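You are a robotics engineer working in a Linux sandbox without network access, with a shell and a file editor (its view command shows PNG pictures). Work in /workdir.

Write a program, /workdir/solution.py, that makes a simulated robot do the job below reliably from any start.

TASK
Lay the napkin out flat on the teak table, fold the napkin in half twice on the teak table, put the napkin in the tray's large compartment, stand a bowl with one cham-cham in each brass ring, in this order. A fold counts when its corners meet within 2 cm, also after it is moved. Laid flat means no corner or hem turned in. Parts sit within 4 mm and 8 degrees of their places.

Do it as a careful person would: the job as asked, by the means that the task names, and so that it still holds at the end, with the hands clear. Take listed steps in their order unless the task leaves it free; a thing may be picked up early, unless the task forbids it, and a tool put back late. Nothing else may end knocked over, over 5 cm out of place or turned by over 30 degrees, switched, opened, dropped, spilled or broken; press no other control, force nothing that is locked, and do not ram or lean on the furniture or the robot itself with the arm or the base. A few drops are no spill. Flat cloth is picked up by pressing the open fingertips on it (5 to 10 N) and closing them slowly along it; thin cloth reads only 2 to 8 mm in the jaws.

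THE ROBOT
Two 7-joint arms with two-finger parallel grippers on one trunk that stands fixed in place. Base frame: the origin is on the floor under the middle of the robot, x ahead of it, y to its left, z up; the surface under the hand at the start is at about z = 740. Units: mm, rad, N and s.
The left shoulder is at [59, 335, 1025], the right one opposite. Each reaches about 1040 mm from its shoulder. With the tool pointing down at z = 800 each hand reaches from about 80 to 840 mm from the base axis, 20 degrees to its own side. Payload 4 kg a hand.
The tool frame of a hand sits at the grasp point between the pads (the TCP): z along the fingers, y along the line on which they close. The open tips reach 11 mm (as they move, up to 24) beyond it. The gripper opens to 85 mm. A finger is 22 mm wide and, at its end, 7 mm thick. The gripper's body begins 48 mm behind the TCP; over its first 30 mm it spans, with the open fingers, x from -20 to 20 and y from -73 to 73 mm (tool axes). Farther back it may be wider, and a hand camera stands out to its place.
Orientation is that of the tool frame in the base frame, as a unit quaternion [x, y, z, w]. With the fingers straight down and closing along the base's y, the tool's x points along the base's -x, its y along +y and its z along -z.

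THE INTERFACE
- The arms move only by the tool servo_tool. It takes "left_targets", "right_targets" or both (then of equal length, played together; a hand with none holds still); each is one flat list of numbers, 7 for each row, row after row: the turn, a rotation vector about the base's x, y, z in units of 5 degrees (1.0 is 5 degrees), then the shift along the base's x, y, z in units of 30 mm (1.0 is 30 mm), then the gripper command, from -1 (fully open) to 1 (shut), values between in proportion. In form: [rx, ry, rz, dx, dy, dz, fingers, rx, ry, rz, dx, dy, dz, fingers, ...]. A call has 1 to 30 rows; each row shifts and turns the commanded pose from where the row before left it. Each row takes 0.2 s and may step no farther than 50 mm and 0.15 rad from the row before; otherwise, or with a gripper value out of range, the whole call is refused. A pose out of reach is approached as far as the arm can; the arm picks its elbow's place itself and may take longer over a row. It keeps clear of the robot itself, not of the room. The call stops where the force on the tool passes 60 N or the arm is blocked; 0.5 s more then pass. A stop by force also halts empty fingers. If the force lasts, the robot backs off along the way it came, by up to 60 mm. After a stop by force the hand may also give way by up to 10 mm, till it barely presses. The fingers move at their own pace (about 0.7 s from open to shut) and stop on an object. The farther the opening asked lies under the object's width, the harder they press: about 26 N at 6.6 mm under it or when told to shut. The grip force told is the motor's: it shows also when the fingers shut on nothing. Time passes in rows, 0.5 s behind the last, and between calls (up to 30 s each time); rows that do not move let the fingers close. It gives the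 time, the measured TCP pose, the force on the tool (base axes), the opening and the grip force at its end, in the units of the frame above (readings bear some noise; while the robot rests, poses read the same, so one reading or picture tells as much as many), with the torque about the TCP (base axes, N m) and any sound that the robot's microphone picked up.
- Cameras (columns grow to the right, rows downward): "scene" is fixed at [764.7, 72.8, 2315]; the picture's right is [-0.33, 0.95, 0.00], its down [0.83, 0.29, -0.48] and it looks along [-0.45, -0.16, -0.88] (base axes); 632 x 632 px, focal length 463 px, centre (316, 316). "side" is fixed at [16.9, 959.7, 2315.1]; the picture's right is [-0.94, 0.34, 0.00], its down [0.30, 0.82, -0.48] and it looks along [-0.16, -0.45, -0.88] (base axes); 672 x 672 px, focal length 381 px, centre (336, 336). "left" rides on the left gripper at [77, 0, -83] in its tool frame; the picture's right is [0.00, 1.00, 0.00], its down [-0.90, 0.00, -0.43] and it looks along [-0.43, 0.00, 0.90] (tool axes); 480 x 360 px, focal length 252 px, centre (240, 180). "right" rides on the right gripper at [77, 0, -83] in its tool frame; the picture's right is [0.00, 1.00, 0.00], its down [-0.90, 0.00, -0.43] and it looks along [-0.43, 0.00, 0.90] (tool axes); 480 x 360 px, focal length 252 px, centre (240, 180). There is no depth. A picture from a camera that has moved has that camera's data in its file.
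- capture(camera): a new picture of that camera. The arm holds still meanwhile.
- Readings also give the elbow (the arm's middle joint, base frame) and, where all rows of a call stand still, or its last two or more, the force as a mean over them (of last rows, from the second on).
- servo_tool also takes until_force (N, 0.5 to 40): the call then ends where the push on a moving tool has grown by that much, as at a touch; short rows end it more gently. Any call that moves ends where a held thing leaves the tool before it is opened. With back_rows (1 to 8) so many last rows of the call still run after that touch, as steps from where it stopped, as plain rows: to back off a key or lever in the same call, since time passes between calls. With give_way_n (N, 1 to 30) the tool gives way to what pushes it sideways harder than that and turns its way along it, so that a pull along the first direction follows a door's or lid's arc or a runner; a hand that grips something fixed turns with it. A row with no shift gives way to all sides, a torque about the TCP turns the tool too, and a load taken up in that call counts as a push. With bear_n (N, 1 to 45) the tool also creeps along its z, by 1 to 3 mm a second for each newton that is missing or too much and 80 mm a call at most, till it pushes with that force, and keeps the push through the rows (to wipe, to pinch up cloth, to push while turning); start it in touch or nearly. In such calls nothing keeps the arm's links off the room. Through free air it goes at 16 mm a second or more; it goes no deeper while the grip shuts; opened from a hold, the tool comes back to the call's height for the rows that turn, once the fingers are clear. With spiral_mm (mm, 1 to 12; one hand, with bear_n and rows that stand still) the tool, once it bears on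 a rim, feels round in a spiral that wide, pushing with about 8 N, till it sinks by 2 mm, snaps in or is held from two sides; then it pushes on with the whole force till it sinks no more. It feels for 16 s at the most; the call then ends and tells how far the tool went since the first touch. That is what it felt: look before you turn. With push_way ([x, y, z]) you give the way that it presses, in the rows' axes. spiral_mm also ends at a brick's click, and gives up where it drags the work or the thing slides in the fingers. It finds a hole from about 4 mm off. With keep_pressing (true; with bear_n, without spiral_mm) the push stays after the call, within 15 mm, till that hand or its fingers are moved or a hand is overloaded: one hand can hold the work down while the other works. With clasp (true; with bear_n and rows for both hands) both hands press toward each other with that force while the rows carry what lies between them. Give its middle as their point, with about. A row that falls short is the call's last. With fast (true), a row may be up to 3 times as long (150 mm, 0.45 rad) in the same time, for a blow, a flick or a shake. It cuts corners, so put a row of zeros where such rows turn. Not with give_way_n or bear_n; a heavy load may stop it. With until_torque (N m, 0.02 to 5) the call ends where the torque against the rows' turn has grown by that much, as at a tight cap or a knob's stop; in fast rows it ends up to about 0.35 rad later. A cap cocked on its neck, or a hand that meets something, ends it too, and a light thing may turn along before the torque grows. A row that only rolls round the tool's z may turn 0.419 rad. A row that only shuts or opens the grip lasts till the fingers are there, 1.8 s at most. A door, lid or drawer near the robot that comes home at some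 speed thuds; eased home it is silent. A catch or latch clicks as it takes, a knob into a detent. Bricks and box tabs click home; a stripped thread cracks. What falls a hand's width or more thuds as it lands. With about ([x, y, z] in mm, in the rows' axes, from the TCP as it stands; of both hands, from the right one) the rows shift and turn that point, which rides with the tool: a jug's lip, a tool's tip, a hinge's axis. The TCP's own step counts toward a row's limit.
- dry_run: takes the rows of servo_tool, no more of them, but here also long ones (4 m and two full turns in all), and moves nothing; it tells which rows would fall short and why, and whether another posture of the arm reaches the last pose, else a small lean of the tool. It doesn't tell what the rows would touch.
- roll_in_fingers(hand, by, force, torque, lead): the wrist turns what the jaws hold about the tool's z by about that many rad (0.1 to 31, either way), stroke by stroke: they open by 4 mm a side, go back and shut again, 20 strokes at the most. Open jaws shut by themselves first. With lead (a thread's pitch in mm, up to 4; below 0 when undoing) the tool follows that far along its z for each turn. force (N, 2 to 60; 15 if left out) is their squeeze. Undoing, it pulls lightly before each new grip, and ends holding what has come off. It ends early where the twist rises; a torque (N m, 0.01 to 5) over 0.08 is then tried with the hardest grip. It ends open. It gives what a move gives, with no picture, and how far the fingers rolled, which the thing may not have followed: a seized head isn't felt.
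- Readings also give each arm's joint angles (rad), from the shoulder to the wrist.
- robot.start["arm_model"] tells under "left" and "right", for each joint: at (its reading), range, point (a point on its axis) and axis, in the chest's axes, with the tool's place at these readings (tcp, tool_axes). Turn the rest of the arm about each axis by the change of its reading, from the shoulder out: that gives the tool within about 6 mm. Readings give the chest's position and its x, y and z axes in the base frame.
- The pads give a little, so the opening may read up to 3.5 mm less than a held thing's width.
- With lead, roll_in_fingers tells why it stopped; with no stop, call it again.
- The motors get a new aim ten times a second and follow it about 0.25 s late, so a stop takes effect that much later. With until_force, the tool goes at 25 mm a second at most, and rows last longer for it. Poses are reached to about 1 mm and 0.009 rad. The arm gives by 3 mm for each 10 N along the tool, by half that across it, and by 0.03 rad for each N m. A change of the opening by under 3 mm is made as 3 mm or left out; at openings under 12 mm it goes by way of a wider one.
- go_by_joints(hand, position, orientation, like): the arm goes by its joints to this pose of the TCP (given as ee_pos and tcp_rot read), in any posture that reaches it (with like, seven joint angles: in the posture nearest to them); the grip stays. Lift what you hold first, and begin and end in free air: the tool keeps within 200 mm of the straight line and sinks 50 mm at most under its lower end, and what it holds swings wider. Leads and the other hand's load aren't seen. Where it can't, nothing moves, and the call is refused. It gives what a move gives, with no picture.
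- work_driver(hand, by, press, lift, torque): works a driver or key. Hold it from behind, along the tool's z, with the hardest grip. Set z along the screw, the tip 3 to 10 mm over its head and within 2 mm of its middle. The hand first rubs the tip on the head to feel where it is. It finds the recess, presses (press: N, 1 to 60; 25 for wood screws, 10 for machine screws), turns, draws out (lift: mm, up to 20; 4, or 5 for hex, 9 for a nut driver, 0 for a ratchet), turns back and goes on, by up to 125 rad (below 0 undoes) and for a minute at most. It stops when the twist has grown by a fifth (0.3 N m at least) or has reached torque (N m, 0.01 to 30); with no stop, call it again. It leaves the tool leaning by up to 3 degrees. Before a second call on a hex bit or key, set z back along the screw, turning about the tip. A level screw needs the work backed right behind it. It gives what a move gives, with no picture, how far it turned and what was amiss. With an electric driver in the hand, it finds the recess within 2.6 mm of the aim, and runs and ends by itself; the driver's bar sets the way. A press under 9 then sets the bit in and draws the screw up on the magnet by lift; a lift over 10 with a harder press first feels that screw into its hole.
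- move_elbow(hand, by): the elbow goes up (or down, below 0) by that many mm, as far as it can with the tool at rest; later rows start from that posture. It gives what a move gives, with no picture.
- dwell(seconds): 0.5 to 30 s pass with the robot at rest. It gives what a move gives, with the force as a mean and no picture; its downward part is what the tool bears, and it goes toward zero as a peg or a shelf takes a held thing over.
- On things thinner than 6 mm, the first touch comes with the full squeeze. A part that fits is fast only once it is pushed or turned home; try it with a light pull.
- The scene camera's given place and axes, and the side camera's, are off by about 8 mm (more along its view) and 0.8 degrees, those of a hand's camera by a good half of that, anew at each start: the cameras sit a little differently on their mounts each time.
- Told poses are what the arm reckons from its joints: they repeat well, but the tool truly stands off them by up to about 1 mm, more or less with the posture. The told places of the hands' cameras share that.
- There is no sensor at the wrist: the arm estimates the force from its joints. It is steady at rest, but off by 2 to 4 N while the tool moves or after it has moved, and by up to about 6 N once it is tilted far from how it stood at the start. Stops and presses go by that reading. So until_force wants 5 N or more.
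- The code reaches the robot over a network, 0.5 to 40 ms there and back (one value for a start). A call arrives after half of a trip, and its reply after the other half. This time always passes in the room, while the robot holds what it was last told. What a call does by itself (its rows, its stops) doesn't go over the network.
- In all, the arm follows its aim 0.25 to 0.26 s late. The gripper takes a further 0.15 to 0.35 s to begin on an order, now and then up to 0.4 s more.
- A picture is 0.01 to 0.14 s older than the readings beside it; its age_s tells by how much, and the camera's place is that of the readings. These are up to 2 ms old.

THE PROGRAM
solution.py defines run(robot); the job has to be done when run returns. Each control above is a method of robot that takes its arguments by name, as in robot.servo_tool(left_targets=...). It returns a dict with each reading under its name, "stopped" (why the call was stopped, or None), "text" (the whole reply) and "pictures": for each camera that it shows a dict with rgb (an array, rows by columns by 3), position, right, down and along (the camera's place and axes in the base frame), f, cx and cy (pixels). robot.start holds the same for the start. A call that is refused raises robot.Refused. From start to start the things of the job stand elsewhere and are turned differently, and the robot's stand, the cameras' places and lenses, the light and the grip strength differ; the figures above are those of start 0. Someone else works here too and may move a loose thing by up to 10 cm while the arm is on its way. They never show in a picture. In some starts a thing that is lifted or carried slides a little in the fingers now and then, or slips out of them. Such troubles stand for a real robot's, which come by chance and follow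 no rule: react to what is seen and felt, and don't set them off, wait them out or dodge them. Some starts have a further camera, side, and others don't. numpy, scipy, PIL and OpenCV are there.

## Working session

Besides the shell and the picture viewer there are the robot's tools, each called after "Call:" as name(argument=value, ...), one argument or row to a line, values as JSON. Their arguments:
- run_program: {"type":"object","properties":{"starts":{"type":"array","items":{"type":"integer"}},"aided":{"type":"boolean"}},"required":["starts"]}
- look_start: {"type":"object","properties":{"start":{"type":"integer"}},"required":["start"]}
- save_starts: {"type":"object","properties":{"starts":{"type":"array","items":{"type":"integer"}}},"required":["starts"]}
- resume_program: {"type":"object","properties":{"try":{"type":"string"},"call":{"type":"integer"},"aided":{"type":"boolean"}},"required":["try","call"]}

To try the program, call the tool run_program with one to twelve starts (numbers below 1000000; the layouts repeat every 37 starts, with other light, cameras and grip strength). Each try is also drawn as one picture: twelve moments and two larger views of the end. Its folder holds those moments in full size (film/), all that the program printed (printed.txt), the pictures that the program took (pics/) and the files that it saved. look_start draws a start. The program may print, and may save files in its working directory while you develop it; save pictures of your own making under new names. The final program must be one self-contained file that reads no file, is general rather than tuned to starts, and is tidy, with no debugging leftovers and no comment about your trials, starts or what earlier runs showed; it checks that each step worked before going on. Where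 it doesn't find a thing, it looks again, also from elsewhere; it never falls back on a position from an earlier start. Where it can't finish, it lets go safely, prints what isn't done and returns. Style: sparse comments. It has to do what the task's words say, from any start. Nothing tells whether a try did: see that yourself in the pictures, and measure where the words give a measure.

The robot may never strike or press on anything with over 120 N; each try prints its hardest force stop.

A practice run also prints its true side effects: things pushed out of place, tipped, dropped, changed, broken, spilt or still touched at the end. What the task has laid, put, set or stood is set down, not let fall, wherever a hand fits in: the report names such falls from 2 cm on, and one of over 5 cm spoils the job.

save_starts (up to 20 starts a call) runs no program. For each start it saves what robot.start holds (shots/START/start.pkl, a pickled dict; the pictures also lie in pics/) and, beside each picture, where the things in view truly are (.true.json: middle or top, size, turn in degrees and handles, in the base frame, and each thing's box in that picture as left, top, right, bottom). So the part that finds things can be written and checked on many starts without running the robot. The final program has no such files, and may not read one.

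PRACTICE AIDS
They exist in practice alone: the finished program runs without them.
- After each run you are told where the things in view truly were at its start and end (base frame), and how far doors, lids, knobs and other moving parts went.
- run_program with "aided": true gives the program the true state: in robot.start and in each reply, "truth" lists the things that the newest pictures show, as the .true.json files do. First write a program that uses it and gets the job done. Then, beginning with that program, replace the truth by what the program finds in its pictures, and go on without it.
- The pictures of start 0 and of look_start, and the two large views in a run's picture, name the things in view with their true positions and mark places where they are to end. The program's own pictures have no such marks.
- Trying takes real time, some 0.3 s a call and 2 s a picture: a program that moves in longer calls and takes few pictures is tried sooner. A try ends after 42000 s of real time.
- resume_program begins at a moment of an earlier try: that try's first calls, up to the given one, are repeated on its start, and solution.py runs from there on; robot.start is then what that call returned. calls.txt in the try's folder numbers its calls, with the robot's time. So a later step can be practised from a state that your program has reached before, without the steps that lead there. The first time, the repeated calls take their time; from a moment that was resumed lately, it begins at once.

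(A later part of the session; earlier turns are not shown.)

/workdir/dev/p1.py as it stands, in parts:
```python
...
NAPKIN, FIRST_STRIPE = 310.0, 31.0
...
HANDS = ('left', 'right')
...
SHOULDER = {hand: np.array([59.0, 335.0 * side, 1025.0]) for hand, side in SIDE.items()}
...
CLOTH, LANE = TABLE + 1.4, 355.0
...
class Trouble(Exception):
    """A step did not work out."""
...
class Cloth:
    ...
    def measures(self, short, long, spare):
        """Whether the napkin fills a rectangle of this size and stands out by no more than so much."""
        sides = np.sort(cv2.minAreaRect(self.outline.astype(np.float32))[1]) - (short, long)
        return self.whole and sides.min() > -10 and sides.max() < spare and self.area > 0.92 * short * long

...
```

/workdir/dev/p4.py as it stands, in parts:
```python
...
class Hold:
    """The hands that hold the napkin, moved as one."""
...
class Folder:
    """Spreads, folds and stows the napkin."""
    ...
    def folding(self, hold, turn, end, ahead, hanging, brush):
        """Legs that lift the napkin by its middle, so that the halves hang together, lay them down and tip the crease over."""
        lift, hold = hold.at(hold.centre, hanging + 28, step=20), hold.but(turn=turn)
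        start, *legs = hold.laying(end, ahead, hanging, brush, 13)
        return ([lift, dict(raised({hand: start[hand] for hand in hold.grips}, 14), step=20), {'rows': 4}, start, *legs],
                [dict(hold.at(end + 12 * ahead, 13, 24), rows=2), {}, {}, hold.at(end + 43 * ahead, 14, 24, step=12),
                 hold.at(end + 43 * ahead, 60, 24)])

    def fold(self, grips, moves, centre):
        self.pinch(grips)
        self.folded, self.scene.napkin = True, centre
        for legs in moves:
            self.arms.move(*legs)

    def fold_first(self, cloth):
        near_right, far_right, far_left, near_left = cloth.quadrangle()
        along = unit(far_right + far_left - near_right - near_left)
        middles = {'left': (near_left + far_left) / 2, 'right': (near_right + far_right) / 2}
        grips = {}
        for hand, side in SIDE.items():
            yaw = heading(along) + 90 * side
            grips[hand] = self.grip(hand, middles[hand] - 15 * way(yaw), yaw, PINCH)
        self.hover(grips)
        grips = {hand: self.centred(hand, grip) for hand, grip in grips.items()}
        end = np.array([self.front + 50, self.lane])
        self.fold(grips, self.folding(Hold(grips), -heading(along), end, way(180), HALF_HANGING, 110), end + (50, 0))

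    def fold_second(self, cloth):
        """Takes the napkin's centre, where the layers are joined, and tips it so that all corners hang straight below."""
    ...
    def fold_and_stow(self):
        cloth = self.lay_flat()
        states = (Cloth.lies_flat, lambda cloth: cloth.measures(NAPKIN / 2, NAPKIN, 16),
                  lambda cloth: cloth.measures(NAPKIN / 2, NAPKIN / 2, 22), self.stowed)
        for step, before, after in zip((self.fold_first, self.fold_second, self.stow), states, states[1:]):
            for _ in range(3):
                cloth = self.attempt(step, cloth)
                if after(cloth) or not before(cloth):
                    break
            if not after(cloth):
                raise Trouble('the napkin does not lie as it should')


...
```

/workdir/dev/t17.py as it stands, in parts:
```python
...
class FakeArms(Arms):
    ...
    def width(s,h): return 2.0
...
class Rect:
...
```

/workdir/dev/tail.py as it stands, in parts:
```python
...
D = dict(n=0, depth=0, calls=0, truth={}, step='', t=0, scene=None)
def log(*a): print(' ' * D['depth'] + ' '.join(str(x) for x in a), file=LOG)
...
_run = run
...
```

```bash
cd /workdir; cat dev/p2.py; cat dev/tail.py; cat dev/x7.py; cat dev/mk.sh
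```

```text
# ---------------------------------------------------------------- arms

def pose(xy, z, yaw, width, lean=(0, 0)):
    """Place of the fingertips, turn about the vertical, lean of the fingers toward x and y (degrees), and opening."""
    return np.array([xy[0], xy[1], z, yaw, lean[0], lean[1], width], float)


def changed(p, shift=(0, 0), z=None, width=None):
    return pose(p[:2] + shift, p[2] if z is None else z, p[3], p[6] if width is None else width, p[4:6])


def tool_frame(p):
    turn = Rotation.from_rotvec(np.radians([p[5], -p[4], 0])) * Rotation.from_euler('z', p[3], degrees=True) * DOWN
    beyond = np.sqrt(57 ** 2 - (p[6] / 2 - 6.3) ** 2) - 32.7
    return p[:3] - beyond * turn.apply([0, 0, 1]), turn


def posture(hand, p):
    """Joint angles for a pose with the elbow up, or None where the pose is out of easy reach."""
    tcp, turn = tool_frame(p)
    fingers = turn.apply([0, 0, 1])
    wrist = tcp - WRIST * fingers - SHOULDER[hand]
    span = norm(wrist)
    if not 265 < span < 716:
        return None
    upper = np.arccos(wrist[2] / span) - np.arccos((UPPER_ARM ** 2 + span ** 2 - FOREARM ** 2) / (2 * UPPER_ARM * span))
    elbow = np.arccos((span ** 2 - UPPER_ARM ** 2 - FOREARM ** 2) / (2 * UPPER_ARM * FOREARM))
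    bend = np.arccos(np.clip(np.append(np.sin(upper + elbow) * unit(wrist[:2]), np.cos(upper + elbow)) @ fingers, -1, 1))
    if bend > np.radians(107):
        return None
    swing, roll = SIDE[hand] * np.radians([heading(wrist), p[3] - heading(wrist)])
    return np.array([-swing, upper, 0, elbow, 0, bend, np.pi - roll])


def reaches(hand, p):
    return posture(hand, p) is not None


def leaned(hand, p, along=None, most=66):
    """The pose with the least extra lean that brings it into reach."""
    along = unit(p[:2] - SHOULDER[hand][:2]) if along is None else along
    for lean in sorted(range(-most, most + 1, 2), key=abs):
        tried = pose(p, p[2], p[3], p[6], p[4:6] + lean * along)
        if reaches(hand, tried):
            return tried
    raise Trouble(f'a place is out of the {hand} hand\'s reach')


def yaws(hand, xy, yaw, period):
    """All turns of that kind that the wrist can take at this place."""
    outward = heading(np.asarray(xy[:2]) - SHOULDER[hand][:2])
    return [turn for turn in yaw % period + np.arange(-720, 720, period) if 12 < SIDE[hand] * (turn - outward) < 348]


def nearest(values, to):
    return min(values, key=lambda value: norm(value - to))


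def view(hand, at, distance, yaw):
    """An open hand whose camera has this point in the clear part of its picture, as steeply as the arm allows."""
    outward = unit(at[:2] - SHOULDER[hand][:2])
    for lean in sorted(range(-30, 67, 3), key=abs):
        p = pose((0, 0), 0, yaw, OPEN, lean * outward - 10 * way(yaw))
        tcp, turn = tool_frame(p)
        p[:3] = at - turn.apply(CAMERA_AT + distance * np.array([-0.174, 0, 0.985])) - tcp
        if reaches(hand, p):
            return p
    raise Trouble(f'the {hand} camera cannot get a place into view')


def aside(hand):
    return leaned(hand, pose((300, 620 * SIDE[hand]), 1030, 100 * SIDE[hand], OPEN))


def foremost(p):
    """How far ahead the hand's camera, fingers or wrist come."""
    tcp, turn = tool_frame(p)
    return tcp[0] + max(turn.apply([CAMERA_AT, (0, 45, 0), (0, -45, 0), (0, 0, -150), (0, 0, -WRIST)])[:, 0] + (32, 20, 20, 55, 55))


def gap_between(first, second):
    """Room between two upright hands, each taken as discs for its wrist, camera and knuckles."""
    radii = np.array([54, 42, 25, 25])
    discs = [p[:2] + np.array([(0, 0), -77 * way(p[3]), 38 * way(p[3] + 90), 38 * way(p[3] - 90)]) for p in (first, second)]
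    return (np.linalg.norm(discs[0][:, None] - discs[1], axis=-1) - radii - radii[:, None]).min()


class Arms:
    """Both arms, moved through poses. A leg maps hands to poses; it may also give a step (mm) and a least count of rows."""

    def __init__(self, robot):
        self.robot, self.reading = robot, dict(robot.start)
        self.offsets = {hand: mount_offset(robot.start['pictures'][hand]) for hand in HANDS}
        self.pose = {hand: self.measured(hand, OPEN) for hand in HANDS}
        self.drift, self.wall = {}, np.inf

    def measured(self, hand, width):
        turn, tcp = Rotation.from_quat(self.reading[hand + '_tcp_rot']), np.array(self.reading[hand + '_ee_pos'])
        fingers = turn.apply([0, 0, 1])
        p = pose((0, 0), 0, 0, width, np.degrees(np.arccos(np.clip(-fingers[2], -1, 1))) * unit(fingers[:2]))
        origin, unturned = tool_frame(p)
        yaw = np.degrees((turn * unturned.inv()).as_rotvec() @ -fingers)
        rough = heading(tcp - WRIST * fingers - SHOULDER[hand])
        rough += SIDE[hand] * (180 - np.degrees(self.reading[hand + '_joint angles'][6]))
        p[:4] = *(tcp - origin), yaw + 360 * round((rough - yaw) / 360)
        return p

    def width(self, hand):
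        return self.reading[hand + '_grip_width']

    def force(self, hand):
        return np.array(self.reading[hand + '_ft_force'])

    def look(self, hand, past_fingers=False):
        return Shot(self.robot.capture(camera=hand)['pictures'][hand], self.offsets[hand], past_fingers)

    def move(self, *legs, rest=0):
        hands = [hand for hand in HANDS if any(hand in leg for leg in legs)]
        path = [{hand: self.pose[hand] for hand in hands}]
        for leg in legs:
            start = path[-1]
            change = {hand: leg.get(hand, start[hand]) - start[hand] for hand in hands}
            shift = max(norm(tool_frame(start[hand] + change[hand])[0] - tool_frame(start[hand])[0]) for hand in hands)
            turn = max(abs(change[hand][3]) + norm(change[hand][4:6]) for hand in hands)
            count = int(np.ceil(max(leg.get('rows', 1), shift / leg.get('step', 43), turn / 8.4)))
            path += [{hand: start[hand] + change[hand] * (k + 1) / count for hand in hands} for k in range(count)]
        if any(foremost(p) > max(self.wall, foremost(path[0][hand])) for poses in path for hand, p in poses.items()):
            raise Trouble('a hand would come too near the wall')
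        path += path[-1:] * rest
        for first in range(0, len(path) - 1, 30):
            self.play(path[first:first + 31])
        self.drift.update({hand: 0.7 * (self.reading[hand + '_ee_pos'] - tool_frame(p)[0]).clip(-5, 5)
                           for hand, p in path[-1].items() if rest and p[2] > CLOTH + 20})

    def play(self, path):
        rows = {}
        for hand in path[0]:
            frames = [tool_frame(poses[hand]) for poses in path]
            frames[0] = frames[0][0] + self.drift.pop(hand, 0), frames[0][1]
            rows[hand + '_targets'] = [
                float(value) for (here, turn), (there, new_turn), poses in zip(frames, frames[1:], path[1:])
                for value in (*(new_turn * turn.inv()).as_rotvec(degrees=True) / 5, *(there - here) / 30,
                              np.clip(1 - 2 * poses[hand][6] / OPEN, -1, 1))]
        self.follow(path[-1], self.robot.servo_tool, **rows)

    def follow(self, targets, control, **arguments):
        try:
            self.reading.update(control(**arguments))
        except self.robot.Refused as refusal:
            raise Trouble(f'a move was refused: {refusal}') from None
        short = any(norm(tool_frame(p)[0] - self.reading[hand + '_ee_pos']) > 12 for hand, p in targets.items())
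        if short or self.reading['stopped'] or 'out of reach' in self.reading['text']:
            self.pose.update({hand: self.measured(hand, p[6]) for hand, p in targets.items()})
            raise Trouble(self.reading['stopped'] or 'a hand fell short')
        self.pose.update(targets)

    def route(self, start, targets):
        """Legs along straight lines, leaning where the way leaves easy reach."""
        count = 1 + int(max(norm(p[:3] - start[hand][:3]) for hand, p in targets.items()) / 130)
        return [{hand: leaned(hand, start[hand] + (p - start[hand]) * (k + 1) / count) for hand, p in targets.items()}
                for k in range(count)]

    def travel(self, targets):
        """Takes empty hands over all that is on the table. A hand with no target steps aside."""
        targets = {hand: targets.get(hand, aside(hand)) for hand in HANDS}

        def high(poses):
            return {hand: leaned(hand, changed(p, z=max(p[2], CLEAR))) for hand, p in poses.items()}

        if min(p[2] for p in self.pose.values()) < CLEAR - 1:
            self.move(high(self.pose))
        above = high(targets)
        try:
            self.move(*self.route(self.pose, above), rest=1)
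            astray = [hand for hand in HANDS if abs(self.reading[hand + '_joint angles'][2]) > 1.5]
        except Trouble:
            astray = sorted(HANDS, key=lambda hand: SIDE[hand] * (self.pose[hand][1] - above[hand][1]))
        for hand in astray:
            tcp, turn = tool_frame(above[hand])
            self.drift.pop(hand, None)
            self.follow({hand: above[hand]}, self.robot.go_by_joints, hand=hand, position=tcp.tolist(),
                        orientation=turn.as_quat().tolist(), like=posture(hand, above[hand]).tolist())
        if astray or min(p[2] for p in targets.values()) < CLEAR:
            self.move(targets, rest=2)


# ======== practice only
import os, pickle, time, traceback, functools
np.set_printoptions(precision=1, suppress=True, linewidth=200)
LOG = open('log.txt', 'w', buffering=1)
RUN, START = int(os.path.basename(os.getcwd()).split('_')[0]), int(os.getcwd().split('start')[-1].split('_')[0])
D = dict(n=0, depth=0, calls=0, truth={}, step='', t=0, scene=None)
def log(*a): print(' ' * D['depth'] + ' '.join(str(x) for x in a), file=LOG)
def meet(q):
    q = np.array(q); return [round(norm(q[i] - q[j])) for i, j in ((0, 1), (1, 2), (2, 3), (3, 0), (0, 2), (1, 3))]
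class Proxy:
    def __init__(s, r): s.r = r; s.start = r.start; s.Refused = r.Refused
    def __getattr__(s, name):
        def call(**kw):
            D['calls'] += 1; rep = getattr(s.r, name)(**kw); D['t'] = rep.get('time', D['t'])
            if name == 'capture':
                h = kw['camera']; f = f"cap_{D['n']:03d}_{h}_{D['step']}.pkl"; D['n'] += 1
                pickle.dump(dict(D['arms'].reading, **rep, offsets=D['arms'].offsets), open(f, 'wb'))
                for t in rep.get('truth', []): D['truth'][t['name']] = [u for u in rep['truth'] if u['name'] == t['name']]
                log(f"#{D['calls']}", f)
            else:
                hs = [h for h in HANDS if h + '_targets' in kw or kw.get('hand') == h]
                odd = [l[:200] for l in rep['text'].split('\n') if 'out of reach' in l or 'sound' in l or 'heard' in l]
                log(f"#{D['calls']}", name[:5], rep['time'], *(f"{h[0]} {np.array(rep[h + '_ee_pos'])} F{np.array(rep[h + '_ft_force'])} w{rep[h + '_grip_width']}/{rep[h + '_grip_force']}" for h in hs), rep['stopped'] or '', odd or '')
            return rep
        return call
def traced(cls, *names):
    for name in names:
        def wrap(f, name=name):
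            @functools.wraps(f)
            def g(s, *a, **k):
                if name in ('spread', 'toss', 'fold_first', 'fold_second', 'stow', 'serve') and D['scene']:
                    save = dict(offsets=D['arms'].offsets, pose=D['arms'].pose, **{x: getattr(D['scene'], x) for x in ('table', 'tray', 'plate', 'bowls', 'napkin')})
                    pickle.dump(save, open(f"state_{D['calls']}_{name}.pkl", 'wb'))
                log('>', name, *[x for x in a if isinstance(x, (str, int, float, dict, np.ndarray)) and 'Corner' not in str(x)]); D['depth'] += 1; old = D['step']; D['step'] = name
                try: r = f(s, *a, **k)
                except Trouble as e: log('TROUBLE', e); D['last'] = name + '!'; raise
                finally: D['depth'] -= 1; D['step'] = old
                T = D['truth']
                if name == 'look_at_napkin':
                    log('= cloth', r.centre, 'area %.3f' % (r.area / NAPKIN ** 2), r.whole, 'flat', r.lies_flat(), 'rect', np.sort(cv2.minAreaRect(r.outline.astype('f'))[1]), 'quad', r.quadrangle().round().astype(int).tolist(), [(k.place.round().astype(int).tolist(), round(float(k.square), 2), round(float(k.pattern), 2)) for k in r.corners])
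                    if 'napkin' in T: t = T['napkin'][0]; log('= TRUE', np.array(t['own_corners']).astype(int).tolist(), t['lies_open'], t['top_z'], 'meet', meet(t['own_corners']))
                    D['looks'] = D.get('looks', 0) + 1
                    pickle.dump(dict(rgb=r.plan.rgb.astype('u1'), origin=r.plan.origin, outline=r.outline, corners=[(k.place, k.square, k.pattern) for k in r.corners], truth=T.get('napkin'), after=D.get('last', '') + D.get('tag', '')), open(f"cloth_{D['looks']:02d}.pkl", 'wb'))
                elif name == 'survey':
                    log('= table', s.table.ravel(), 'tray', s.tray.ravel(), 'plate', s.plate, 'bowls', *s.bowls, 'napkin', s.napkin)
                    log('= TRUE', {n: [t['centre'][:2] for t in T.get(n, [])] for n in ('teal tray', 'sweets plate', 'steel katori bowl')})
                elif name == 'find_bowl': log('= bowl', s.scene.bowls[a[1]], r, 'rings', *s.rings, 'TRUE', [t['centre'] for t in T.get('steel katori bowl', [])])
                elif r is not None and name != 'lay_flat': log('=', r)
                if name in ('spread', 'pull_apart', 'toss', 'fold_first', 'fold_second', 'stow'): D['last'] = name + (str(a[1]) if name == 'spread' else '')
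                return r
            return g
        setattr(cls, name, wrap(getattr(cls, name)))
traced(Scene, 'survey', 'look_at_napkin')
traced(Server, 'find_bowl', 'find_loose_sweet', 'fill', 'move_bowl', 'find_places', 'stand', 'serve', 'push_plate', 'put_back')
traced(Folder, 'centred', 'pinch', 'pull_apart', 'spread', 'toss', 'let_go', 'fold_first', 'fold_second', 'stow')
_arms, _scene = Arms.__init__, Scene.__init__
def _a(s, robot): D['arms'] = s; _arms(s, robot)
def _s(s, arms): D['scene'] = s; _scene(s, arms)
Arms.__init__, Scene.__init__ = _a, _s
_run = run
def run(robot):
    t = time.time()
    try: globals().get('trial', _run)(Proxy(robot))
    except Exception as e: log(traceback.format_exc()); print('EXC', repr(e))
    log('real', round(time.time() - t))
def trial(robot):
    global TRIES
    TRIES = 1
    _a = Folder.attempt
    def attempt(s, step, cloth):
        D['acts'] = D.get('acts', 0) + 1
        if D['acts'] > 7 and step.__name__ == 'open_up': raise Trouble('enough')
        return _a(s, step, cloth)
    Folder.attempt = attempt
    _run(robot)
#!/bin/bash
cd /workdir; cat dev/p1.py dev/p2.py dev/p3.py dev/p4.py dev/tail.py "$@" > solution.py; python3 -m py_compile solution.py && wc -l solution.py
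```

```bash
cd /workdir; cat dev/p3.py
```

```text
# ---------------------------------------------------------------- the table

class Scene:
    """What was last seen on the teak table."""

    def __init__(self, arms):
        self.arms = arms
        self.table = self.tray = self.plate = self.napkin = None
        self.bowls, self.shots, self.serving = [], [], False

    def look_pair(self, centre, spread, distance):
        self.arms.travel({hand: view(hand, np.array([centre[0], centre[1] + spread * side, TABLE]), distance, 90 * side)
                          for hand, side in SIDE.items()})
        return [self.arms.look(hand) for hand in HANDS]

    def look_at(self, hand, at, distance, yaw=None):
        """A plan of the level of this point, from a camera above it."""
        if yaw is None:
            yaw = nearest(yaws(hand, at, self.arms.pose[hand][3], 10), self.arms.pose[hand][3])
        self.arms.travel({hand: view(hand, at, distance, yaw)})
        return Plan([self.arms.look(hand)], at[2], at, 0.5 * distance, distance / 300)

    def look_wide(self, centre):
        self.shots += self.look_pair((np.clip(centre[0] - 60, 450, 640), np.clip(centre[1], -280, 330)), 300, 500)

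    def find_top(self):
        """Looks down from above the table's middle, as far as that is known, until the middle stays where it is."""
        first = [Shot(self.arms.robot.start['pictures'][hand], self.arms.offsets[hand]) for hand in HANDS]
        aim = None
        for blind in ((600, 0), (600, -250), (600, 300), (450, 0)):
            self.table = find_table(Plan(self.shots + first, TABLE, (600, 0), (500, 900), 4))
            centre = blind if self.table is None else self.table.mean(0)
            if aim is not None and norm(np.subtract(centre, aim)) < 90:
                return
            aim = centre
            self.look_wide(aim)
        if self.table is None:
            raise Trouble('the teak table cannot be found')

    def survey(self):
        self.shots = []
        for shift in ((0, 0), (-120, 50), (120, -50)):
            if self.table is None:
                self.find_top()
            else:
                self.look_wide(self.table.mean(0) + shift)
            self.arms.wall = self.table[1, 0] + 5
            near = self.table.mean(0) - (70, 0) + shift if self.napkin is None or any(shift) else self.napkin
            self.shots += self.look_pair(near, 95, 340)
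            missing = self.take_stock()
            if not missing:
                return
        raise Trouble(f'{missing} cannot be found')

    def take_stock(self):
        """Finds the things in the survey's shots; tells what is missing."""
        area = self.table.mean(0), (self.table[1] - self.table[0]) / 2 + 30, 1.5
        plan = Plan(self.shots, TRAY_RIM, *area)
        tray, plates = find_tray(plan, inside(self.table, plan.xy, 20)), find_dishes(plan, PLATE_RADIUS, inside(self.table, plan.xy, 30))
        if tray is None or not plates:
            return 'the tray' if plates else 'the plate'
        self.tray, self.plate = tray, plates[0]
        plan = Plan(self.shots, TABLE + BOWL_HEIGHT, *area)
        bowls = find_dishes(plan, BOWL_RADIUS, inside(self.table, plan.xy, 15) & ~plan.within(self.plate, 90))
        bowls = [bowl for bowl in bowls if self.serving or not inside(tray, bowl)]
        if len(bowls) < 2:
            return 'a bowl'
        self.bowls = bowls[:2]
        plan = Plan(self.shots, CLOTH, *area)
        try:
            self.napkin = Cloth(plan, self.off_dishes(plan)).centre
        except Trouble:
            return 'the napkin'

    def dishes(self):
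        return [(self.plate, PLATE_RADIUS)] + [(bowl, BOWL_RADIUS) for bowl in self.bowls]

    def off_dishes(self, plan):
        return np.all([inside(self.table, plan.xy, -20)] + [~plan.within(c, radius + 6) for c, radius in self.dishes()], 0)

    def disturbed(self, shots, cloth):
        """Whether a dish or the tray shows where there was none."""
        for z, radius, known in ((PLATE_RIM, PLATE_RADIUS, [self.plate]), (TABLE + BOWL_HEIGHT, BOWL_RADIUS, self.bowls)):
            plan = Plan(shots, z, self.napkin, 300, 1.5)
            allowed = inside(self.table, plan.xy, 20) & ~inside(self.tray, plan.xy) & (cloth.plan.at(cloth.mask, plan.xy) < 0.5)
            found = find_dishes(plan, radius, allowed & (radius == PLATE_RADIUS or ~plan.within(self.plate, 90)))
            if any(norm(nearest(known, centre) - centre) > 25 for centre in found):
                return True
        return (plan.teal & inside(self.table, plan.xy) & ~inside(self.tray, plan.xy, -25)).sum() * plan.scale ** 2 > 1500

    def look_at_napkin(self, shots=None):
        for distance in (340, 340, 440, 520, 340):
            if distance > 500:
                self.survey()
            shots = shots or self.look_pair(self.napkin, 0.28 * distance, distance)
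            with contextlib.suppress(Trouble):
                plan = Plan(shots, CLOTH, self.napkin, 260, 1.0)
                cloth = Cloth(plan, self.off_dishes(plan))
                self.napkin = cloth.centre
                if cloth.whole:
                    if self.disturbed(shots, cloth):
                        self.survey()
                    return cloth
            shots = None
        raise Trouble('the napkin cannot be seen whole')

    def floor(self, xy):
        if inside(self.tray, xy):
            return TRAY_FLOOR
        return PLATE_FLOOR if norm(xy - self.plate) < PLATE_RADIUS - 10 else TABLE

    def free(self, xy, margin):
        """Whether a place is this far from the table's edges, the dishes and the tray's walls."""
        low, high = self.tray
        compartment = np.array([(high[0] - TRAY_SIZE[1], low[1]), high])
        return (inside(self.table, xy, margin) and all(norm(xy - centre) > radius + margin for centre, radius in self.dishes())
                and (not inside(self.tray, xy, -margin) or inside(compartment, xy, margin + 6)))

    def free_spot(self, bowl, hands, near, leftmost=-np.inf):
        """The free place nearest to a point where these hands can stand and take this bowl."""
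        spots = np.mgrid[tuple(slice(low + 65, high - 65, 10) for low, high in self.table.T)].reshape(2, -1).T
        good = ~inside(self.tray, spots, -70) & (spots[:, 1] > leftmost)
        others = [dish for dish in self.dishes() if norm(dish[0] - bowl) > 30]
        for centre, radius in others + ([] if inside(self.tray, self.napkin) else [(self.napkin, 130)]):
            good &= np.linalg.norm(spots - centre, axis=1) > radius + BOWL_RADIUS + 25
        for hand in hands:
            good &= abs(np.linalg.norm(spots - SHOULDER[hand][:2], axis=1) - 485) < 205
        if not good.any():
            raise Trouble('there is no free place for a bowl')
        return nearest(spots[good], near)


def inside(box, xy, margin=0):
    return ((xy > box[0] + margin) & (xy < box[1] - margin)).all(-1)


def nearer_hand(xy):
    return 'left' if xy[1] > 0 else 'right'


# ---------------------------------------------------------------- bowls and sweets

class Server:
    """Moves the dishes and the cham-chams."""

    def __init__(self, scene):
        self.scene, self.arms = scene, scene.arms
        self.rings, self.taken_from = [], {}

    def find_bowl(self, hand, index, yaw=None):
        """Looks into a bowl and notes its place; tells how many cham-chams it holds."""
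        bowls = self.scene.bowls
        for distance in (210, 380, 210):
            rim = self.scene.floor(bowls[index]) + BOWL_HEIGHT
            plan = self.scene.look_at(hand, np.append(bowls[index], rim), distance, yaw)
            found = find_dishes(plan, BOWL_RADIUS, ~plan.within(bowls[1 - index], 50) & ~plan.within(self.scene.plate, 70))
            if found:
                moved, bowls[index] = norm(found[0] - bowls[index]), found[0]
                if moved < 25 and distance < 300:
                    plan = Plan(plan.shots, rim - 14, found[0], 60, 0.8)
                    return len(find_sweets(plan, plan.within(found[0], 19)))
        raise Trouble('a bowl is not where it was')

    def find_loose_sweet(self):
        """The hand for a cham-cham that is in no bowl, its centre and its heading."""
        scene = self.scene

        def loose(plan):
            allowed = [inside(scene.table, plan.xy)] + [~plan.within(bowl, BOWL_RADIUS + 8) for bowl in scene.bowls]
            return find_sweets(plan, np.all(allowed, 0))

        def places():
            yield scene.plate
            scene.survey()
            plan = Plan(scene.shots, TABLE + 12, scene.table.mean(0), (scene.table[1] - scene.table[0]) / 2, 1.5)
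            yield from (centre for centre, _ in loose(plan))
            yield from (scene.plate, *scene.bowls, (scene.plate + np.mean(scene.bowls, 0)) / 2)

        for place in places():
            hand = nearer_hand(place + (0, 100))
            for distance in (270, 190, 190):
                found = loose(scene.look_at(hand, np.append(place, scene.floor(place) + SWEET_HEIGHT / 2), distance))
                if not found:
                    break
                centre, along = min(found, key=lambda sweet: norm(sweet[0] - place))
                if distance < 200 and norm(centre - place) < 15:
                    return hand, centre, along
                place = centre
        raise Trouble('no loose cham-cham can be found')

    def take(self, hand, grip, squeezed, thickness):
        """Comes down round a thing, grips it and lifts it just clear of the dishes."""
        arms = self.arms
        above = leaned(hand, changed(grip, z=TABLE + 65))
        arms.move({hand: above}, {hand: changed(grip, z=grip[2] + 22), 'step': 22}, {hand: grip, 'step': 11})
        self.taken_from[hand] = grip
        arms.move({hand: changed(grip, width=squeezed), 'rows': 3}, rest=2)
        if abs(arms.width(hand) - thickness) > 4:
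            raise Trouble('the grip missed')
        lift = TABLE + CARRY - self.scene.floor(grip[:2])
        arms.move({hand: changed(grip, z=grip[2] + lift, width=squeezed), 'step': 14})

    def carry(self, hand, to):
        arms = self.arms
        thickness = arms.width(hand)
        arms.move(*(dict(leg, step=32) for leg in arms.route(arms.pose, {hand: to})), rest=2)
        if arms.width(hand) < thickness - 2:
            raise Trouble('a thing has slipped out')

    def set_down(self, hand, at):
        held = self.arms.pose[hand][6]
        self.arms.move({hand: changed(at, z=at[2] + 7, width=held), 'step': 14},
                       {hand: changed(at, width=held), 'step': 4}, rest=2)
        self.taken_from.pop(hand, None)
        self.arms.move({hand: at, 'rows': 3}, {}, {hand: changed(at, z=at[2] + 30), 'step': 15})

    def put_back(self):
        """Returns whatever a hand still holds to where it came from."""
        for hand, grip in list(self.taken_from.items()):
            del self.taken_from[hand]
            held = self.arms.pose[hand]
            if self.arms.width(hand) > held[6] + 1.5:
                height = grip[2] + TABLE + CARRY - self.scene.floor(grip[:2])
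                self.arms.move({hand: changed(held, z=height), 'step': 14})
                self.carry(hand, changed(grip, z=height, width=held[6]))
                self.set_down(hand, grip)

    def fill(self, index):
        """Sees to it that a bowl holds a cham-cham."""
        scene, arms = self.scene, self.arms
        if self.find_bowl(nearer_hand(scene.bowls[index]), index):
            return
        hand, centre, along = self.find_loose_sweet()
        bowl = scene.bowls[index]
        yaw = nearest(yaws(hand, centre, along, 180), arms.pose[hand][3])
        grip = leaned(hand, pose(centre, scene.floor(centre) + 5, yaw, 40), most=16)
        arms.travel({hand: changed(grip, z=CLEAR)})
        self.take(hand, grip, SWEET_WIDTH - 3, SWEET_WIDTH)
        yaw = nearest(yaws(hand, bowl, yaw, 10), yaw)
        self.carry(hand, leaned(hand, changed(arms.pose[hand], bowl + 45 * way(yaw) - centre) + (0, 0, 0, yaw - grip[3], 0, 0, 0)))
        plan = Plan([arms.look(hand)], scene.floor(bowl) + BOWL_HEIGHT, bowl, 90, 0.8)
        found = find_dishes(plan, BOWL_RADIUS, plan.within(bowl, 40))
        if not found:
            raise Trouble('a bowl is not where it was')
        scene.bowls[index] = found[0]
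        down = leaned(hand, pose(found[0], scene.floor(bowl) + 9.5, yaw, 34), most=16)
        self.carry(hand, changed(down, z=arms.pose[hand][2], width=arms.pose[hand][6]))
        self.set_down(hand, down)
        if not self.find_bowl(hand, index):
            raise Trouble('the cham-cham is not in the bowl')

    def bowl_grips(self, hand, index, goal):
        """Poses for taking a bowl and for standing it at the goal, leaning alike so that it stays level."""
        scene = self.scene
        others = [dish for k, dish in enumerate(scene.dishes()) if k != index + 1]

        def options(place, lean):
            for yaw in yaws(hand, place, 0, 15):
                grip = pose(place, scene.floor(place) + 15, yaw, OPEN, lean * way(yaw))
                fingers = [place + side * 46 * way(yaw + 90) for side in (1, -1)]
                free = all(norm(finger - centre) > radius + 13 for finger in fingers for centre, radius in others)
                across = not inside(scene.tray, place) or abs(way(yaw)[0]) > 0.6
                if free and across and reaches(hand, grip) and reaches(hand, changed(grip, z=grip[2] + CARRY)):
                    yield grip

        for lean in sorted(range(-15, 16, 3), key=abs):
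            pairs = list(itertools.product(options(scene.bowls[index], lean), options(goal, lean)))
            if pairs:
                return min(pairs, key=lambda pair: abs(pair[0][3] - pair[1][3]) + 0.3 * abs(pair[1][3] - 160 * SIDE[hand]))

    def move_bowl(self, hand, index, goal, ring=None):
        scene, arms = self.scene, self.arms
        grips = self.bowl_grips(hand, index, goal)
        if grips:
            sweets = self.find_bowl(hand, index, grips[0][3])
            grips = self.bowl_grips(hand, index, goal)
        if not grips:
            raise Trouble('a bowl cannot be gripped')
        grip, down = grips
        arms.travel({hand: changed(grip, z=CLEAR)})
        self.take(hand, grip, 68, 2 * BOWL_RADIUS)
        held = changed(down, z=arms.pose[hand][2], width=68)
        if ring is not None:
            self.carry(hand, leaned(hand, changed(held, 50 * way(held[3]))))
            found = find_rings(Plan([arms.look(hand)], RING_TOP, goal, 85, 0.5))
            if not found or norm(nearest(found, goal) - goal) > 30:
                raise Trouble('a ring is not where it was')
            goal = self.rings[ring] = nearest(found, goal)
        self.carry(hand, changed(held, goal - held[:2]))
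        plan = Plan([arms.look(hand, past_fingers=True)], TABLE + CARRY + BOWL_HEIGHT, goal, 60, 0.5)
        seen = plan.peaks(plan.ovals(BOWL_RADIUS, BOWL_RADIUS)[0] * plan.within(goal, 16), 0.3, 50)
        slide = ((seen[0] - goal) @ way(held[3])) * way(held[3]) if seen else 0
        self.set_down(hand, changed(down, goal - slide - down[:2]))
        scene.bowls[index] = goal
        if self.find_bowl(hand, index, down[3]) < sweets:
            raise Trouble('a cham-cham has left its bowl')

    def find_places(self):
        """Notes the rings; one that a bowl hides is taken to be where it was, unless the tray has moved."""
        scene = self.scene
        middle = np.array([scene.tray[0, 0] + 55, scene.tray[:, 1].mean(), RING_TOP])
        hand = nearer_hand(middle)
        for yaw in (90, 270, 180):
            self.arms.travel({hand: view(hand, middle, 300, yaw * SIDE[hand])})
            rings = find_rings(Plan([self.arms.look(hand)], RING_TOP, middle, (110, 130), 0.6))
            for bowl in scene.bowls:
                if inside(scene.tray, bowl) and all(norm(bowl - ring) > 50 for ring in rings):
                    rings.append(nearest([ring for ring in self.rings if norm(ring - bowl) < 25] or [bowl], bowl))
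            if len(rings) == 2:
                self.rings = sorted(rings, key=lambda ring: ring[1])
                return
        raise Trouble('the rings cannot be found')

    def stand(self, index, ring):
        """Takes a bowl to a ring, by way of the table where no hand reaches both, until it sits in its middle."""
        scene = self.scene
        for _ in range(4):
            bowl, goal = scene.bowls[index], self.rings[ring]
            hands = [hand for hand in (nearer_hand(goal), OTHER[nearer_hand(goal)]) if self.bowl_grips(hand, index, goal)]
            if not hands:
                self.move_bowl(nearer_hand(bowl), index, scene.free_spot(bowl, HANDS, (bowl + goal) / 2))
                continue
            self.move_bowl(hands[0], index, goal, ring)
            if norm(scene.bowls[index] - self.rings[ring]) < 3.2:
                return
        raise Trouble('a bowl does not sit in its ring')

    def serve(self):
        scene = self.scene
        scene.survey()
        for index in (0, 1):
            self.fill(index)
        self.find_places()
        scene.serving = True
        order = min(((0, 1), (1, 0)), key=lambda order: sum(
            np.sqrt(norm(scene.bowls[index] - ring)) for index, ring in zip(order, self.rings)))
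        for ring, index in enumerate(order):
            if norm(scene.bowls[index] - self.rings[ring]) > 3.2:
                self.stand(index, ring)
        for ring, index in enumerate(order):
            sweets = self.find_bowl(nearer_hand(self.rings[ring]), index)
            if sweets != 1 or norm(scene.bowls[index] - self.rings[ring]) > 6:
                raise Trouble('a ring is not served')

    def push_plate(self, by):
        """Slides the plate to the left with shut fingers."""
        hand = 'left'
        plan = self.scene.look_at(hand, np.append(self.scene.plate, PLATE_RIM), 300, 180)
        found = find_dishes(plan, PLATE_RADIUS)
        if not found or norm(found[0] - self.scene.plate) > 15:
            raise Trouble('the plate is not where it was')
        start = leaned(hand, pose(found[0] - (0, PLATE_RADIUS + 17), TABLE + 7, 180, 0))
        end = leaned(hand, changed(start, (0, by + 9)))
        self.arms.travel({hand: changed(start, z=CLEAR)})
        self.arms.move({hand: changed(start, z=TABLE + 35)}, {hand: start, 'step': 14}, {hand: end, 'step': 5}, {},
                       {hand: changed(end, (0, -8)), 'step': 8})
        self.scene.plate = found[0] + (0, by)
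```

```bash
cd /workdir; cat dev/t17.py; cat dev/off.py; python3 dev/t17.py f2 2>&1 | tail -50
```

```text
src=open('/workdir/dev/t15.py').read().split('for tx,ty')[0];exec(src)
import json
class FakeArms(Arms):
    def __init__(s): s.pose={h:aside(h) for h in HANDS};s.reading={h+'_joint angles':[0]*7 for h in HANDS};s.reset();s.drift={}
    def reset(s): s.gap=999;s.lean=0;s.step=0;s.rows=0;s.bad=0;s.low=0
    def width(s,h): return 2.0
    def force(s,h): return np.array([0,0,7.5*(s.pose[h][2]<746)])
    def play(s,path):
        s.rows+=len(path)+1.5
        for a,b in zip(path,path[1:]):
            s.pose.update(b);s.reading.update({h+'_ee_pos':tool_frame(p)[0] for h,p in b.items()});s.gap=min(s.gap,gap(s.pose))
            for h in b:
                s.step=max(s.step,norm(tool_frame(a[h])[0]-tool_frame(b[h])[0]),50/.15*(tool_frame(a[h])[1]*tool_frame(b[h])[1].inv()).magnitude())
                if b[h][6]<60: s.lean=max(s.lean,norm(b[h][4:6]));s.low=max(s.low,norm(b[h][4:6])*(b[h][2]<755))
                tcp,turn=tool_frame(b[h]);s.bad=max(s.bad,norm(tcp-WRIST*turn.apply([0,0,1])-SHOULDER[h]))
class Rect:
    def __init__(s,c,hx,hy): s.centre=np.array(c,float);s.q=s.centre+np.array([(-hx,-hy),(hx,-hy),(hx,hy),(-hx,hy)])
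    def quadrangle(s): return s.q
    def stripe(s,p,a): return p
    def tips(s): return {'left':Corner(0,s.q[3],way(-90),way(0)),'right':Corner(1,s.q[0],way(0),way(90))}
class Diamond(Rect):
    def __init__(s,c): s.centre=np.array(c,float);s.q=s.centre+np.array([(0,-112),(112,0),(0,112),(-112,0)])
_fold=Folder.fold
def fold(s,grips,moves,c):
    if len(grips)==1:
        h,=grips;print('    ',h,grips[h][4:6].round(),[l[h][4:6].round().astype(int).tolist() for l in moves[0] if h in l][::2])
    _fold(s,grips,moves,c)
Folder.fold=fold
tables=set()
for k in range(37):
    d=json.load(open(glob.glob(f'/workdir/shots/{k}/pics/*scene*.true.json')[0]));d=d if isinstance(d,list) else d['things']
    tables|={tuple((t.get('centre') or t.get('top'))[:2]) for t in d if t['name']=='teak table'}
for c in sorted(tables):
    c=np.array(c);arms=FakeArms();sc=Scene(arms);sc.table=c+np.outer((-.5,.5),TABLE_SIZE);sc.tray=c+(-100,-308)+np.outer((-.5,.5),TRAY_SIZE);sc.plate=c+(0,260);sc.bowls=[]
    arms.wall=sc.table[1,0]+5;f=Folder(sc,None);f.centred=lambda h,g:g;out=[];flat=Rect(f.middle,155,155)
    f.stretch=lambda half,xy,h:by_corners(114)
    def draw(h):
        f.pinch_corners({h:f.corner_grips(flat.tips())[h]});f.draw_out(h)
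    for name,job in dict(s0=lambda:f.spread(f.corner_grips(flat.tips()),0),sR=lambda:f.spread(f.corner_grips(flat.tips()),-90),sL=lambda:f.spread(f.corner_grips(flat.tips()),90),
        dL=lambda:draw('left'),dR=lambda:draw('right'),f1=lambda:f.fold_first(flat),f2=lambda:f.fold_second(Rect((f.front+105,f.lane),80,158)),st=lambda:f.stow(Diamond((f.front+100,sc.tray[1,1]+150)))).items():
        if len(sys.argv)>1 and name not in sys.argv: continue
        sc.look_pair=None;arms.travel({h:view(h,np.array([f.middle[0],f.lane+95*sd,TABLE]),340,90*sd) for h,sd in SIDE.items()});arms.reset()
        try: job();out.append(f'{name} g{arms.gap:.0f} l{arms.lean:.0f}/{arms.low:.0f}'+(f' STEP{arms.step:.0f}' if arms.step>49.5 else '')+(f' FAR{arms.bad:.0f}' if arms.bad>726 else ''))
        except Exception as e: out.append(f'{name} X {str(e)[-22:]}')
    print(c.astype(int),'|'.join(out))
import sys;sys.path.insert(0,'/workdir/dev')
from vt import *
for p in ('p2','p3','p4'): exec(open(f'/workdir/dev/{p}.py').read())
def folder(run):
    d=pickle.load(open(sorted(glob.glob(run+'/state_*.pkl'))[0],'rb'));sc=Scene(None)
    for k in ('table','tray','plate','bowls','napkin'): setattr(sc,k,d[k])
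    return Folder(sc,None)
     right [22.  0.] [[-20, 0], [-20, 0], [-20, 0], [-20, 0], [-20, 0]]
[483 -92] f2 g216 l22/22
     right [22.  0.] [[-20, 0], [-20, 0], [-20, 0], [-20, 0], [-20, 0]]
[483 -42] f2 g213 l22/22
     right [22.  0.] [[-20, 0], [-20, 0], [-20, 0], [-20, 0], [-20, 0]]
[483   8] f2 g208 l22/22
     left [22.  0.] [[-20, 0], [-20, 0], [-20, 0], [-20, 0], [-20, 0]]
[483  58] f2 g212 l22/22
     right [ 6. -0.] [[-36, 0], [-36, 0], [-36, 0], [-36, 0], [-36, 0]]
[ 533 -242] f2 g220 l36/6
     right [22.  0.] [[-20, 0], [-20, 0], [-20, 0], [-20, 0], [-20, 0]]
[533 -42] f2 g213 l22/22
     right [22.  0.] [[-20, 0], [-20, 0], [-20, 0], [-20, 0], [-20, 0]]
[533   8] f2 g208 l22/22
     left [22.  0.] [[-20, 0], [-20, 0], [-20, 0], [-20, 0], [-20, 0]]
[533  58] f2 g212 l22/22
     right [22.  0.] [[-20, 0], [-20, 0], [-20, 0], [-20, 0], [-20, 0]]
[ 583 -142] f2 g212 l22/22
     right [22.  0.] [[-20, 0], [-20, 0], [-20, 0], [-20, 0], [-20, 0]]
[583 -92] f2 g216 l22/22
     right [22.  0.] [[-20, 0], [-20, 0], [-20, 0], [-20, 0], [-20, 0]]
[583 -42] f2 g213 l22/22
     right [22.  0.] [[-20, 0], [-20, 0], [-20, 0], [-20, 0], [-20, 0]]
[ 633 -142] f2 g215 l22/22
     right [22.  0.] [[-20, 0], [-20, 0], [-20, 0], [-20, 0], [-20, 0]]
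[633 -92] f2 g216 l22/22
     right [28.  0.] [[-14, 0], [-14, 0], [-14, 0], [-14, 0], [-14, 0]]
[633 -42] f2 g213 l28/28
     right [28.  0.] [[-14, 0], [-14, 0], [-14, 0], [-14, 0], [-14, 0]]
[683 -92] f2 g217 l28/28
     left [34.  0.] [[-8, 0], [-8, 0], [-8, 0], [-8, 0], [-8, 0]]
[683   8] f2 g209 l34/34
     left [22.  0.] [[-20, 0], [-20, 0], [-20, 0], [-20, 0], [-20, 0]]
[683 208] f2 g217 l22/22
     left [22.  0.] [[-20, 0], [-20, 0], [-20, 0], [-20, 0], [-20, 0]]
[683 308] f2 g231 l22/22
     right [34.  0.] [[-8, 0], [-8, 0], [-8, 0], [-8, 0], [-8, 0]]
[ 733 -142] f2 g215 l34/34
```

```bash
cd /workdir; python3 - <<'E'
s=open('dev/p4.py').read()
s=s.replace("""        end = np.array([self.front + 50, self.lane])
        self.fold(grips, self.folding(Hold(grips)""","""        beside = min(abs(self.lane - shoulder[1]) for shoulder in SHOULDER.values())
        end = np.array([max(self.front + 50, 500 - 0.65 * beside), self.lane])
        self.fold(grips, self.folding(Hold(grips)""")
s=s.replace("cloth.measures(NAPKIN / 2, NAPKIN, 16)","cloth.measures(NAPKIN / 2, NAPKIN, 21)")
open('dev/p4.py','w').write(s)
s=open('dev/t17.py').read()
s=s.replace("f2=lambda:f.fold_second(Rect((f.front+105,f.lane),80,158))","f2=lambda:f.fold_second(Rect((max(f.front+50,500-.65*(335-abs(f.lane)))+55,f.lane),80,158))")
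open('dev/t17.py','w').write(s)
E
python3 dev/t17.py f1 f2 st 2>&1 | tail -50; cat dev/x13.py | head -30; cat dev/sum.py
```

```text
     right [22.  0.] [[-20, 0], [-20, 0], [-20, 0], [-20, 0], [-20, 0]]
[483 -92] f1 g126 l2/0|f2 g216 l22/22|st g223 l8/7
     right [22.  0.] [[-20, 0], [-20, 0], [-20, 0], [-20, 0], [-20, 0]]
[483 -42] f1 g126 l2/0|f2 g213 l22/22|st g220 l8/7
     right [22.  0.] [[-20, 0], [-20, 0], [-20, 0], [-20, 0], [-20, 0]]
[483   8] f1 g126 l2/0|f2 g208 l22/22|st g223 l8/7
     left [22.  0.] [[-20, 0], [-20, 0], [-20, 0], [-20, 0], [-20, 0]]
[483  58] f1 g126 l2/0|f2 g212 l22/22|st g219 l8/7
     right [22.  0.] [[-20, 0], [-20, 0], [-20, 0], [-20, 0], [-20, 0]]
[ 533 -242] f1 g126 l16/0|f2 g220 l22/22|st g226 l8/7
     right [22.  0.] [[-20, 0], [-20, 0], [-20, 0], [-20, 0], [-20, 0]]
[533 -42] f1 g126 l2/0|f2 g213 l22/22|st g220 l8/7
     right [22.  0.] [[-20, 0], [-20, 0], [-20, 0], [-20, 0], [-20, 0]]
[533   8] f1 g126 l2/0|f2 g208 l22/22|st g223 l8/7
     left [22.  0.] [[-20, 0], [-20, 0], [-20, 0], [-20, 0], [-20, 0]]
[533  58] f1 g126 l2/0|f2 g212 l22/22|st g219 l8/7
     right [22.  0.] [[-20, 0], [-20, 0], [-20, 0], [-20, 0], [-20, 0]]
[ 583 -142] f1 g126 l2/0|f2 g212 l22/22|st g217 l8/7
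     right [22.  0.] [[-20, 0], [-20, 0], [-20, 0], [-20, 0], [-20, 0]]
[583 -92] f1 g126 l2/0|f2 g216 l22/22|st g223 l8/7
     right [22.  0.] [[-20, 0], [-20, 0], [-20, 0], [-20, 0], [-20, 0]]
[583 -42] f1 g126 l2/0|f2 g213 l22/22|st g220 l8/7
     right [22.  0.] [[-20, 0], [-20, 0], [-20, 0], [-20, 0], [-20, 0]]
[ 633 -142] f1 g126 l4/0|f2 g215 l22/22|st g220 l8/7
     right [22.  0.] [[-20, 0], [-20, 0], [-20, 0], [-20, 0], [-20, 0]]
[633 -92] f1 g126 l2/0|f2 g216 l22/22|st g223 l8/7
     right [28.  0.] [[-14, 0], [-14, 0], [-14, 0], [-14, 0], [-14, 0]]
[633 -42] f1 g126 l2/0|f2 g213 l28/28|st g220 l8/7
     right [28.  0.] [[-14, 0], [-14, 0], [-14, 0], [-14, 0], [-14, 0]]
[683 -92] f1 g126 l8/0|f2 g217 l28/28|st g224 l8/7
     left [34.  0.] [[-8, 0], [-8, 0], [-8, 0], [-8, 0], [-8, 0]]
[683   8] f1 g126 l2/0|f2 g209 l34/34|st g217 l8/7
     left [22.  0.] [[-20, 0], [-20, 0], [-20, 0], [-20, 0], [-20, 0]]
[683 208] f1 g126 l14/0|f2 g217 l22/22|st g208 l8/7
     left [22.  0.] [[-20, 0], [-20, 0], [-20, 0], [-20, 0], [-20, 0]]
[683 308] f1 g130 l23/2|f2 g231 l22/22|st g227 l7/7
     right [34.  0.] [[-8, 0], [-8, 0], [-8, 0], [-8, 0], [-8, 0]]
[ 733 -142] f1 g126 l18/0|f2 g215 l34/34|st g221 l8/7
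def truth(robot, what, origin=(0, 0, 0)):
    rep = robot.r.capture(camera='scene'); D['calls'] += 1
    c = np.array([t for t in rep['truth'] if t['name'] == 'napkin'][0]['own_corners'])
    log('RESULT', what, (c - origin).round().astype(int).tolist(), [D['arms'].width(h) for h in HANDS])
    return c
def fold2(f, cloth, robot, ridge=50, above=3, width=60, tilt=0, inset=24, press=False, back=0, gap=0, rows=6, lean=30, sweep=12):
    arms = f.arms
    near_right, far_right, far_left, near_left = cloth.quadrangle()
    out, far = left_of(unit(near_right + far_right - far_left - near_left)), nearer_hand(cloth.centre)
    near = OTHER[far]
    grips = {near: f.grip(near, (near_right + near_left) / 2 + 24 * out, heading(out), PINCH, lean * out),
             far: f.grip(far, (far_right + far_left) / 2 - inset * out, heading(out) + 180 * SIDE[far], width, tilt * out)}
    hover = dict(grips); hover[near] = pose(grips[near], 0, grips[near][3], PINCH, 30 * out)
    if lean < 30: hover[far] = changed(grips[far], 60 * out); hover[near] = grips[near]
    f.hover(hover)
    grips = {hand: f.centred(hand, grip) for hand, grip in grips.items()}
    truth(robot, 'start')
    f.pinch({near: grips[near]})
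    grips[near] = pose(grips[near][:2] + back * out, CLOTH + 5.5, grips[near][3], 0, 30 * out)
    arms.move(raised({near: grips[near]}, ridge, 0, step=12), {far: changed(grips[far], z=CLEAR)}, rest=1)
    truth(robot, 'ridge'); arms.look(far)
    astride = {far: grips[far]}
    if press:
        f.pinch(astride)
    else:
        arms.move(raised(astride, 40), raised(astride, above, step=14), rest=1)
        arms.move(raised(astride, above, gap, rows=rows), rest=1)
    truth(robot, 'closed'); arms.look(far)
    end, ahead = np.array([min(f.compartment[0] + 8, 645), f.scene.tray[1, 1] + 75]), way(-90)
    hold, f.scene.napkin = Hold(grips), end - NAPKIN / 4 * ahead
import sys,glob,re
for r in sorted(sum([glob.glob(a) for a in sys.argv[1:]],[])):
    L=open(r+'/log.txt').read().split('\n');o=[];act='';c=''
    for l in L:
        m=re.match(r' ?> (pull_apart|spread|toss|fold_first|fold_second|stow|scrape|unfold)\b.*?(-?\d*)$',l)
        if m and not l.startswith('  '): act=m[1].replace('fold_','')[:6]+(m[2] if m[1]=='spread' else '')
        if 'TROUBLE' in l and not act.endswith('!'): act+='!'
        m=re.search(r'= cloth .*area ([\d.]+) \w+ flat (\w+) rect \[ *([\d.]+) +([\d.]+)',l)
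        if m: c=m
        m=re.search(r'= TRUE \[\[.*\]\] ([\d.]+) ([\d.]+) meet (.*)',l)
        if m:
            q=eval(m[3]);s=f'{act} {m[1]}'
            if act[:5]=='first': s+=f' {sorted(q)[:2]} r{float(c[3]):.0f}x{float(c[4]):.0f} a{c[1]}'
            elif act[:4] in('seco','stow'): s+=f' max{max(q)} r{float(c[3]):.0f}x{float(c[4]):.0f}'
            elif c[2]=='True': s+='F'
            if act: o.append(s)
    print(r[5:],' | '.join(o).replace(', ',','),[l for l in L if l.startswith('real') or 'Error' in l])
```

```bash
cd /workdir; cat > dev/x15.py <<'E'
def truth(robot, what, origin=(0, 0, 0)):
    rep = robot.r.capture(camera='scene'); D['calls'] += 1
    t = [t for t in rep.get('truth', []) if t['name'] == 'napkin']
    if t: log('RESULT', what, (np.array(t[0]['own_corners']) - origin).round().astype(int).tolist(), [D['arms'].width(h) for h in HANDS])
def trial(robot):
    global TRIES
    TRIES = 1
    _a, _s = Folder.attempt, Folder.stretch
    def attempt(s, step, cloth):
        D['acts'] = D.get('acts', 0) + 1
        if D['acts'] > 6 and step.__name__ == 'open_up': raise Trouble('enough')
        return _a(s, step, cloth)
    def stretch(s, half, xy, height):
        r = _s(s, half, xy, height); truth(robot, 'hang', (*xy, CLOTH + height)); return r
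    Folder.attempt, Folder.stretch = attempt, stretch
    _run(robot)
E
dev/mk.sh dev/x15.py
```

```text
1444 solution.py
```

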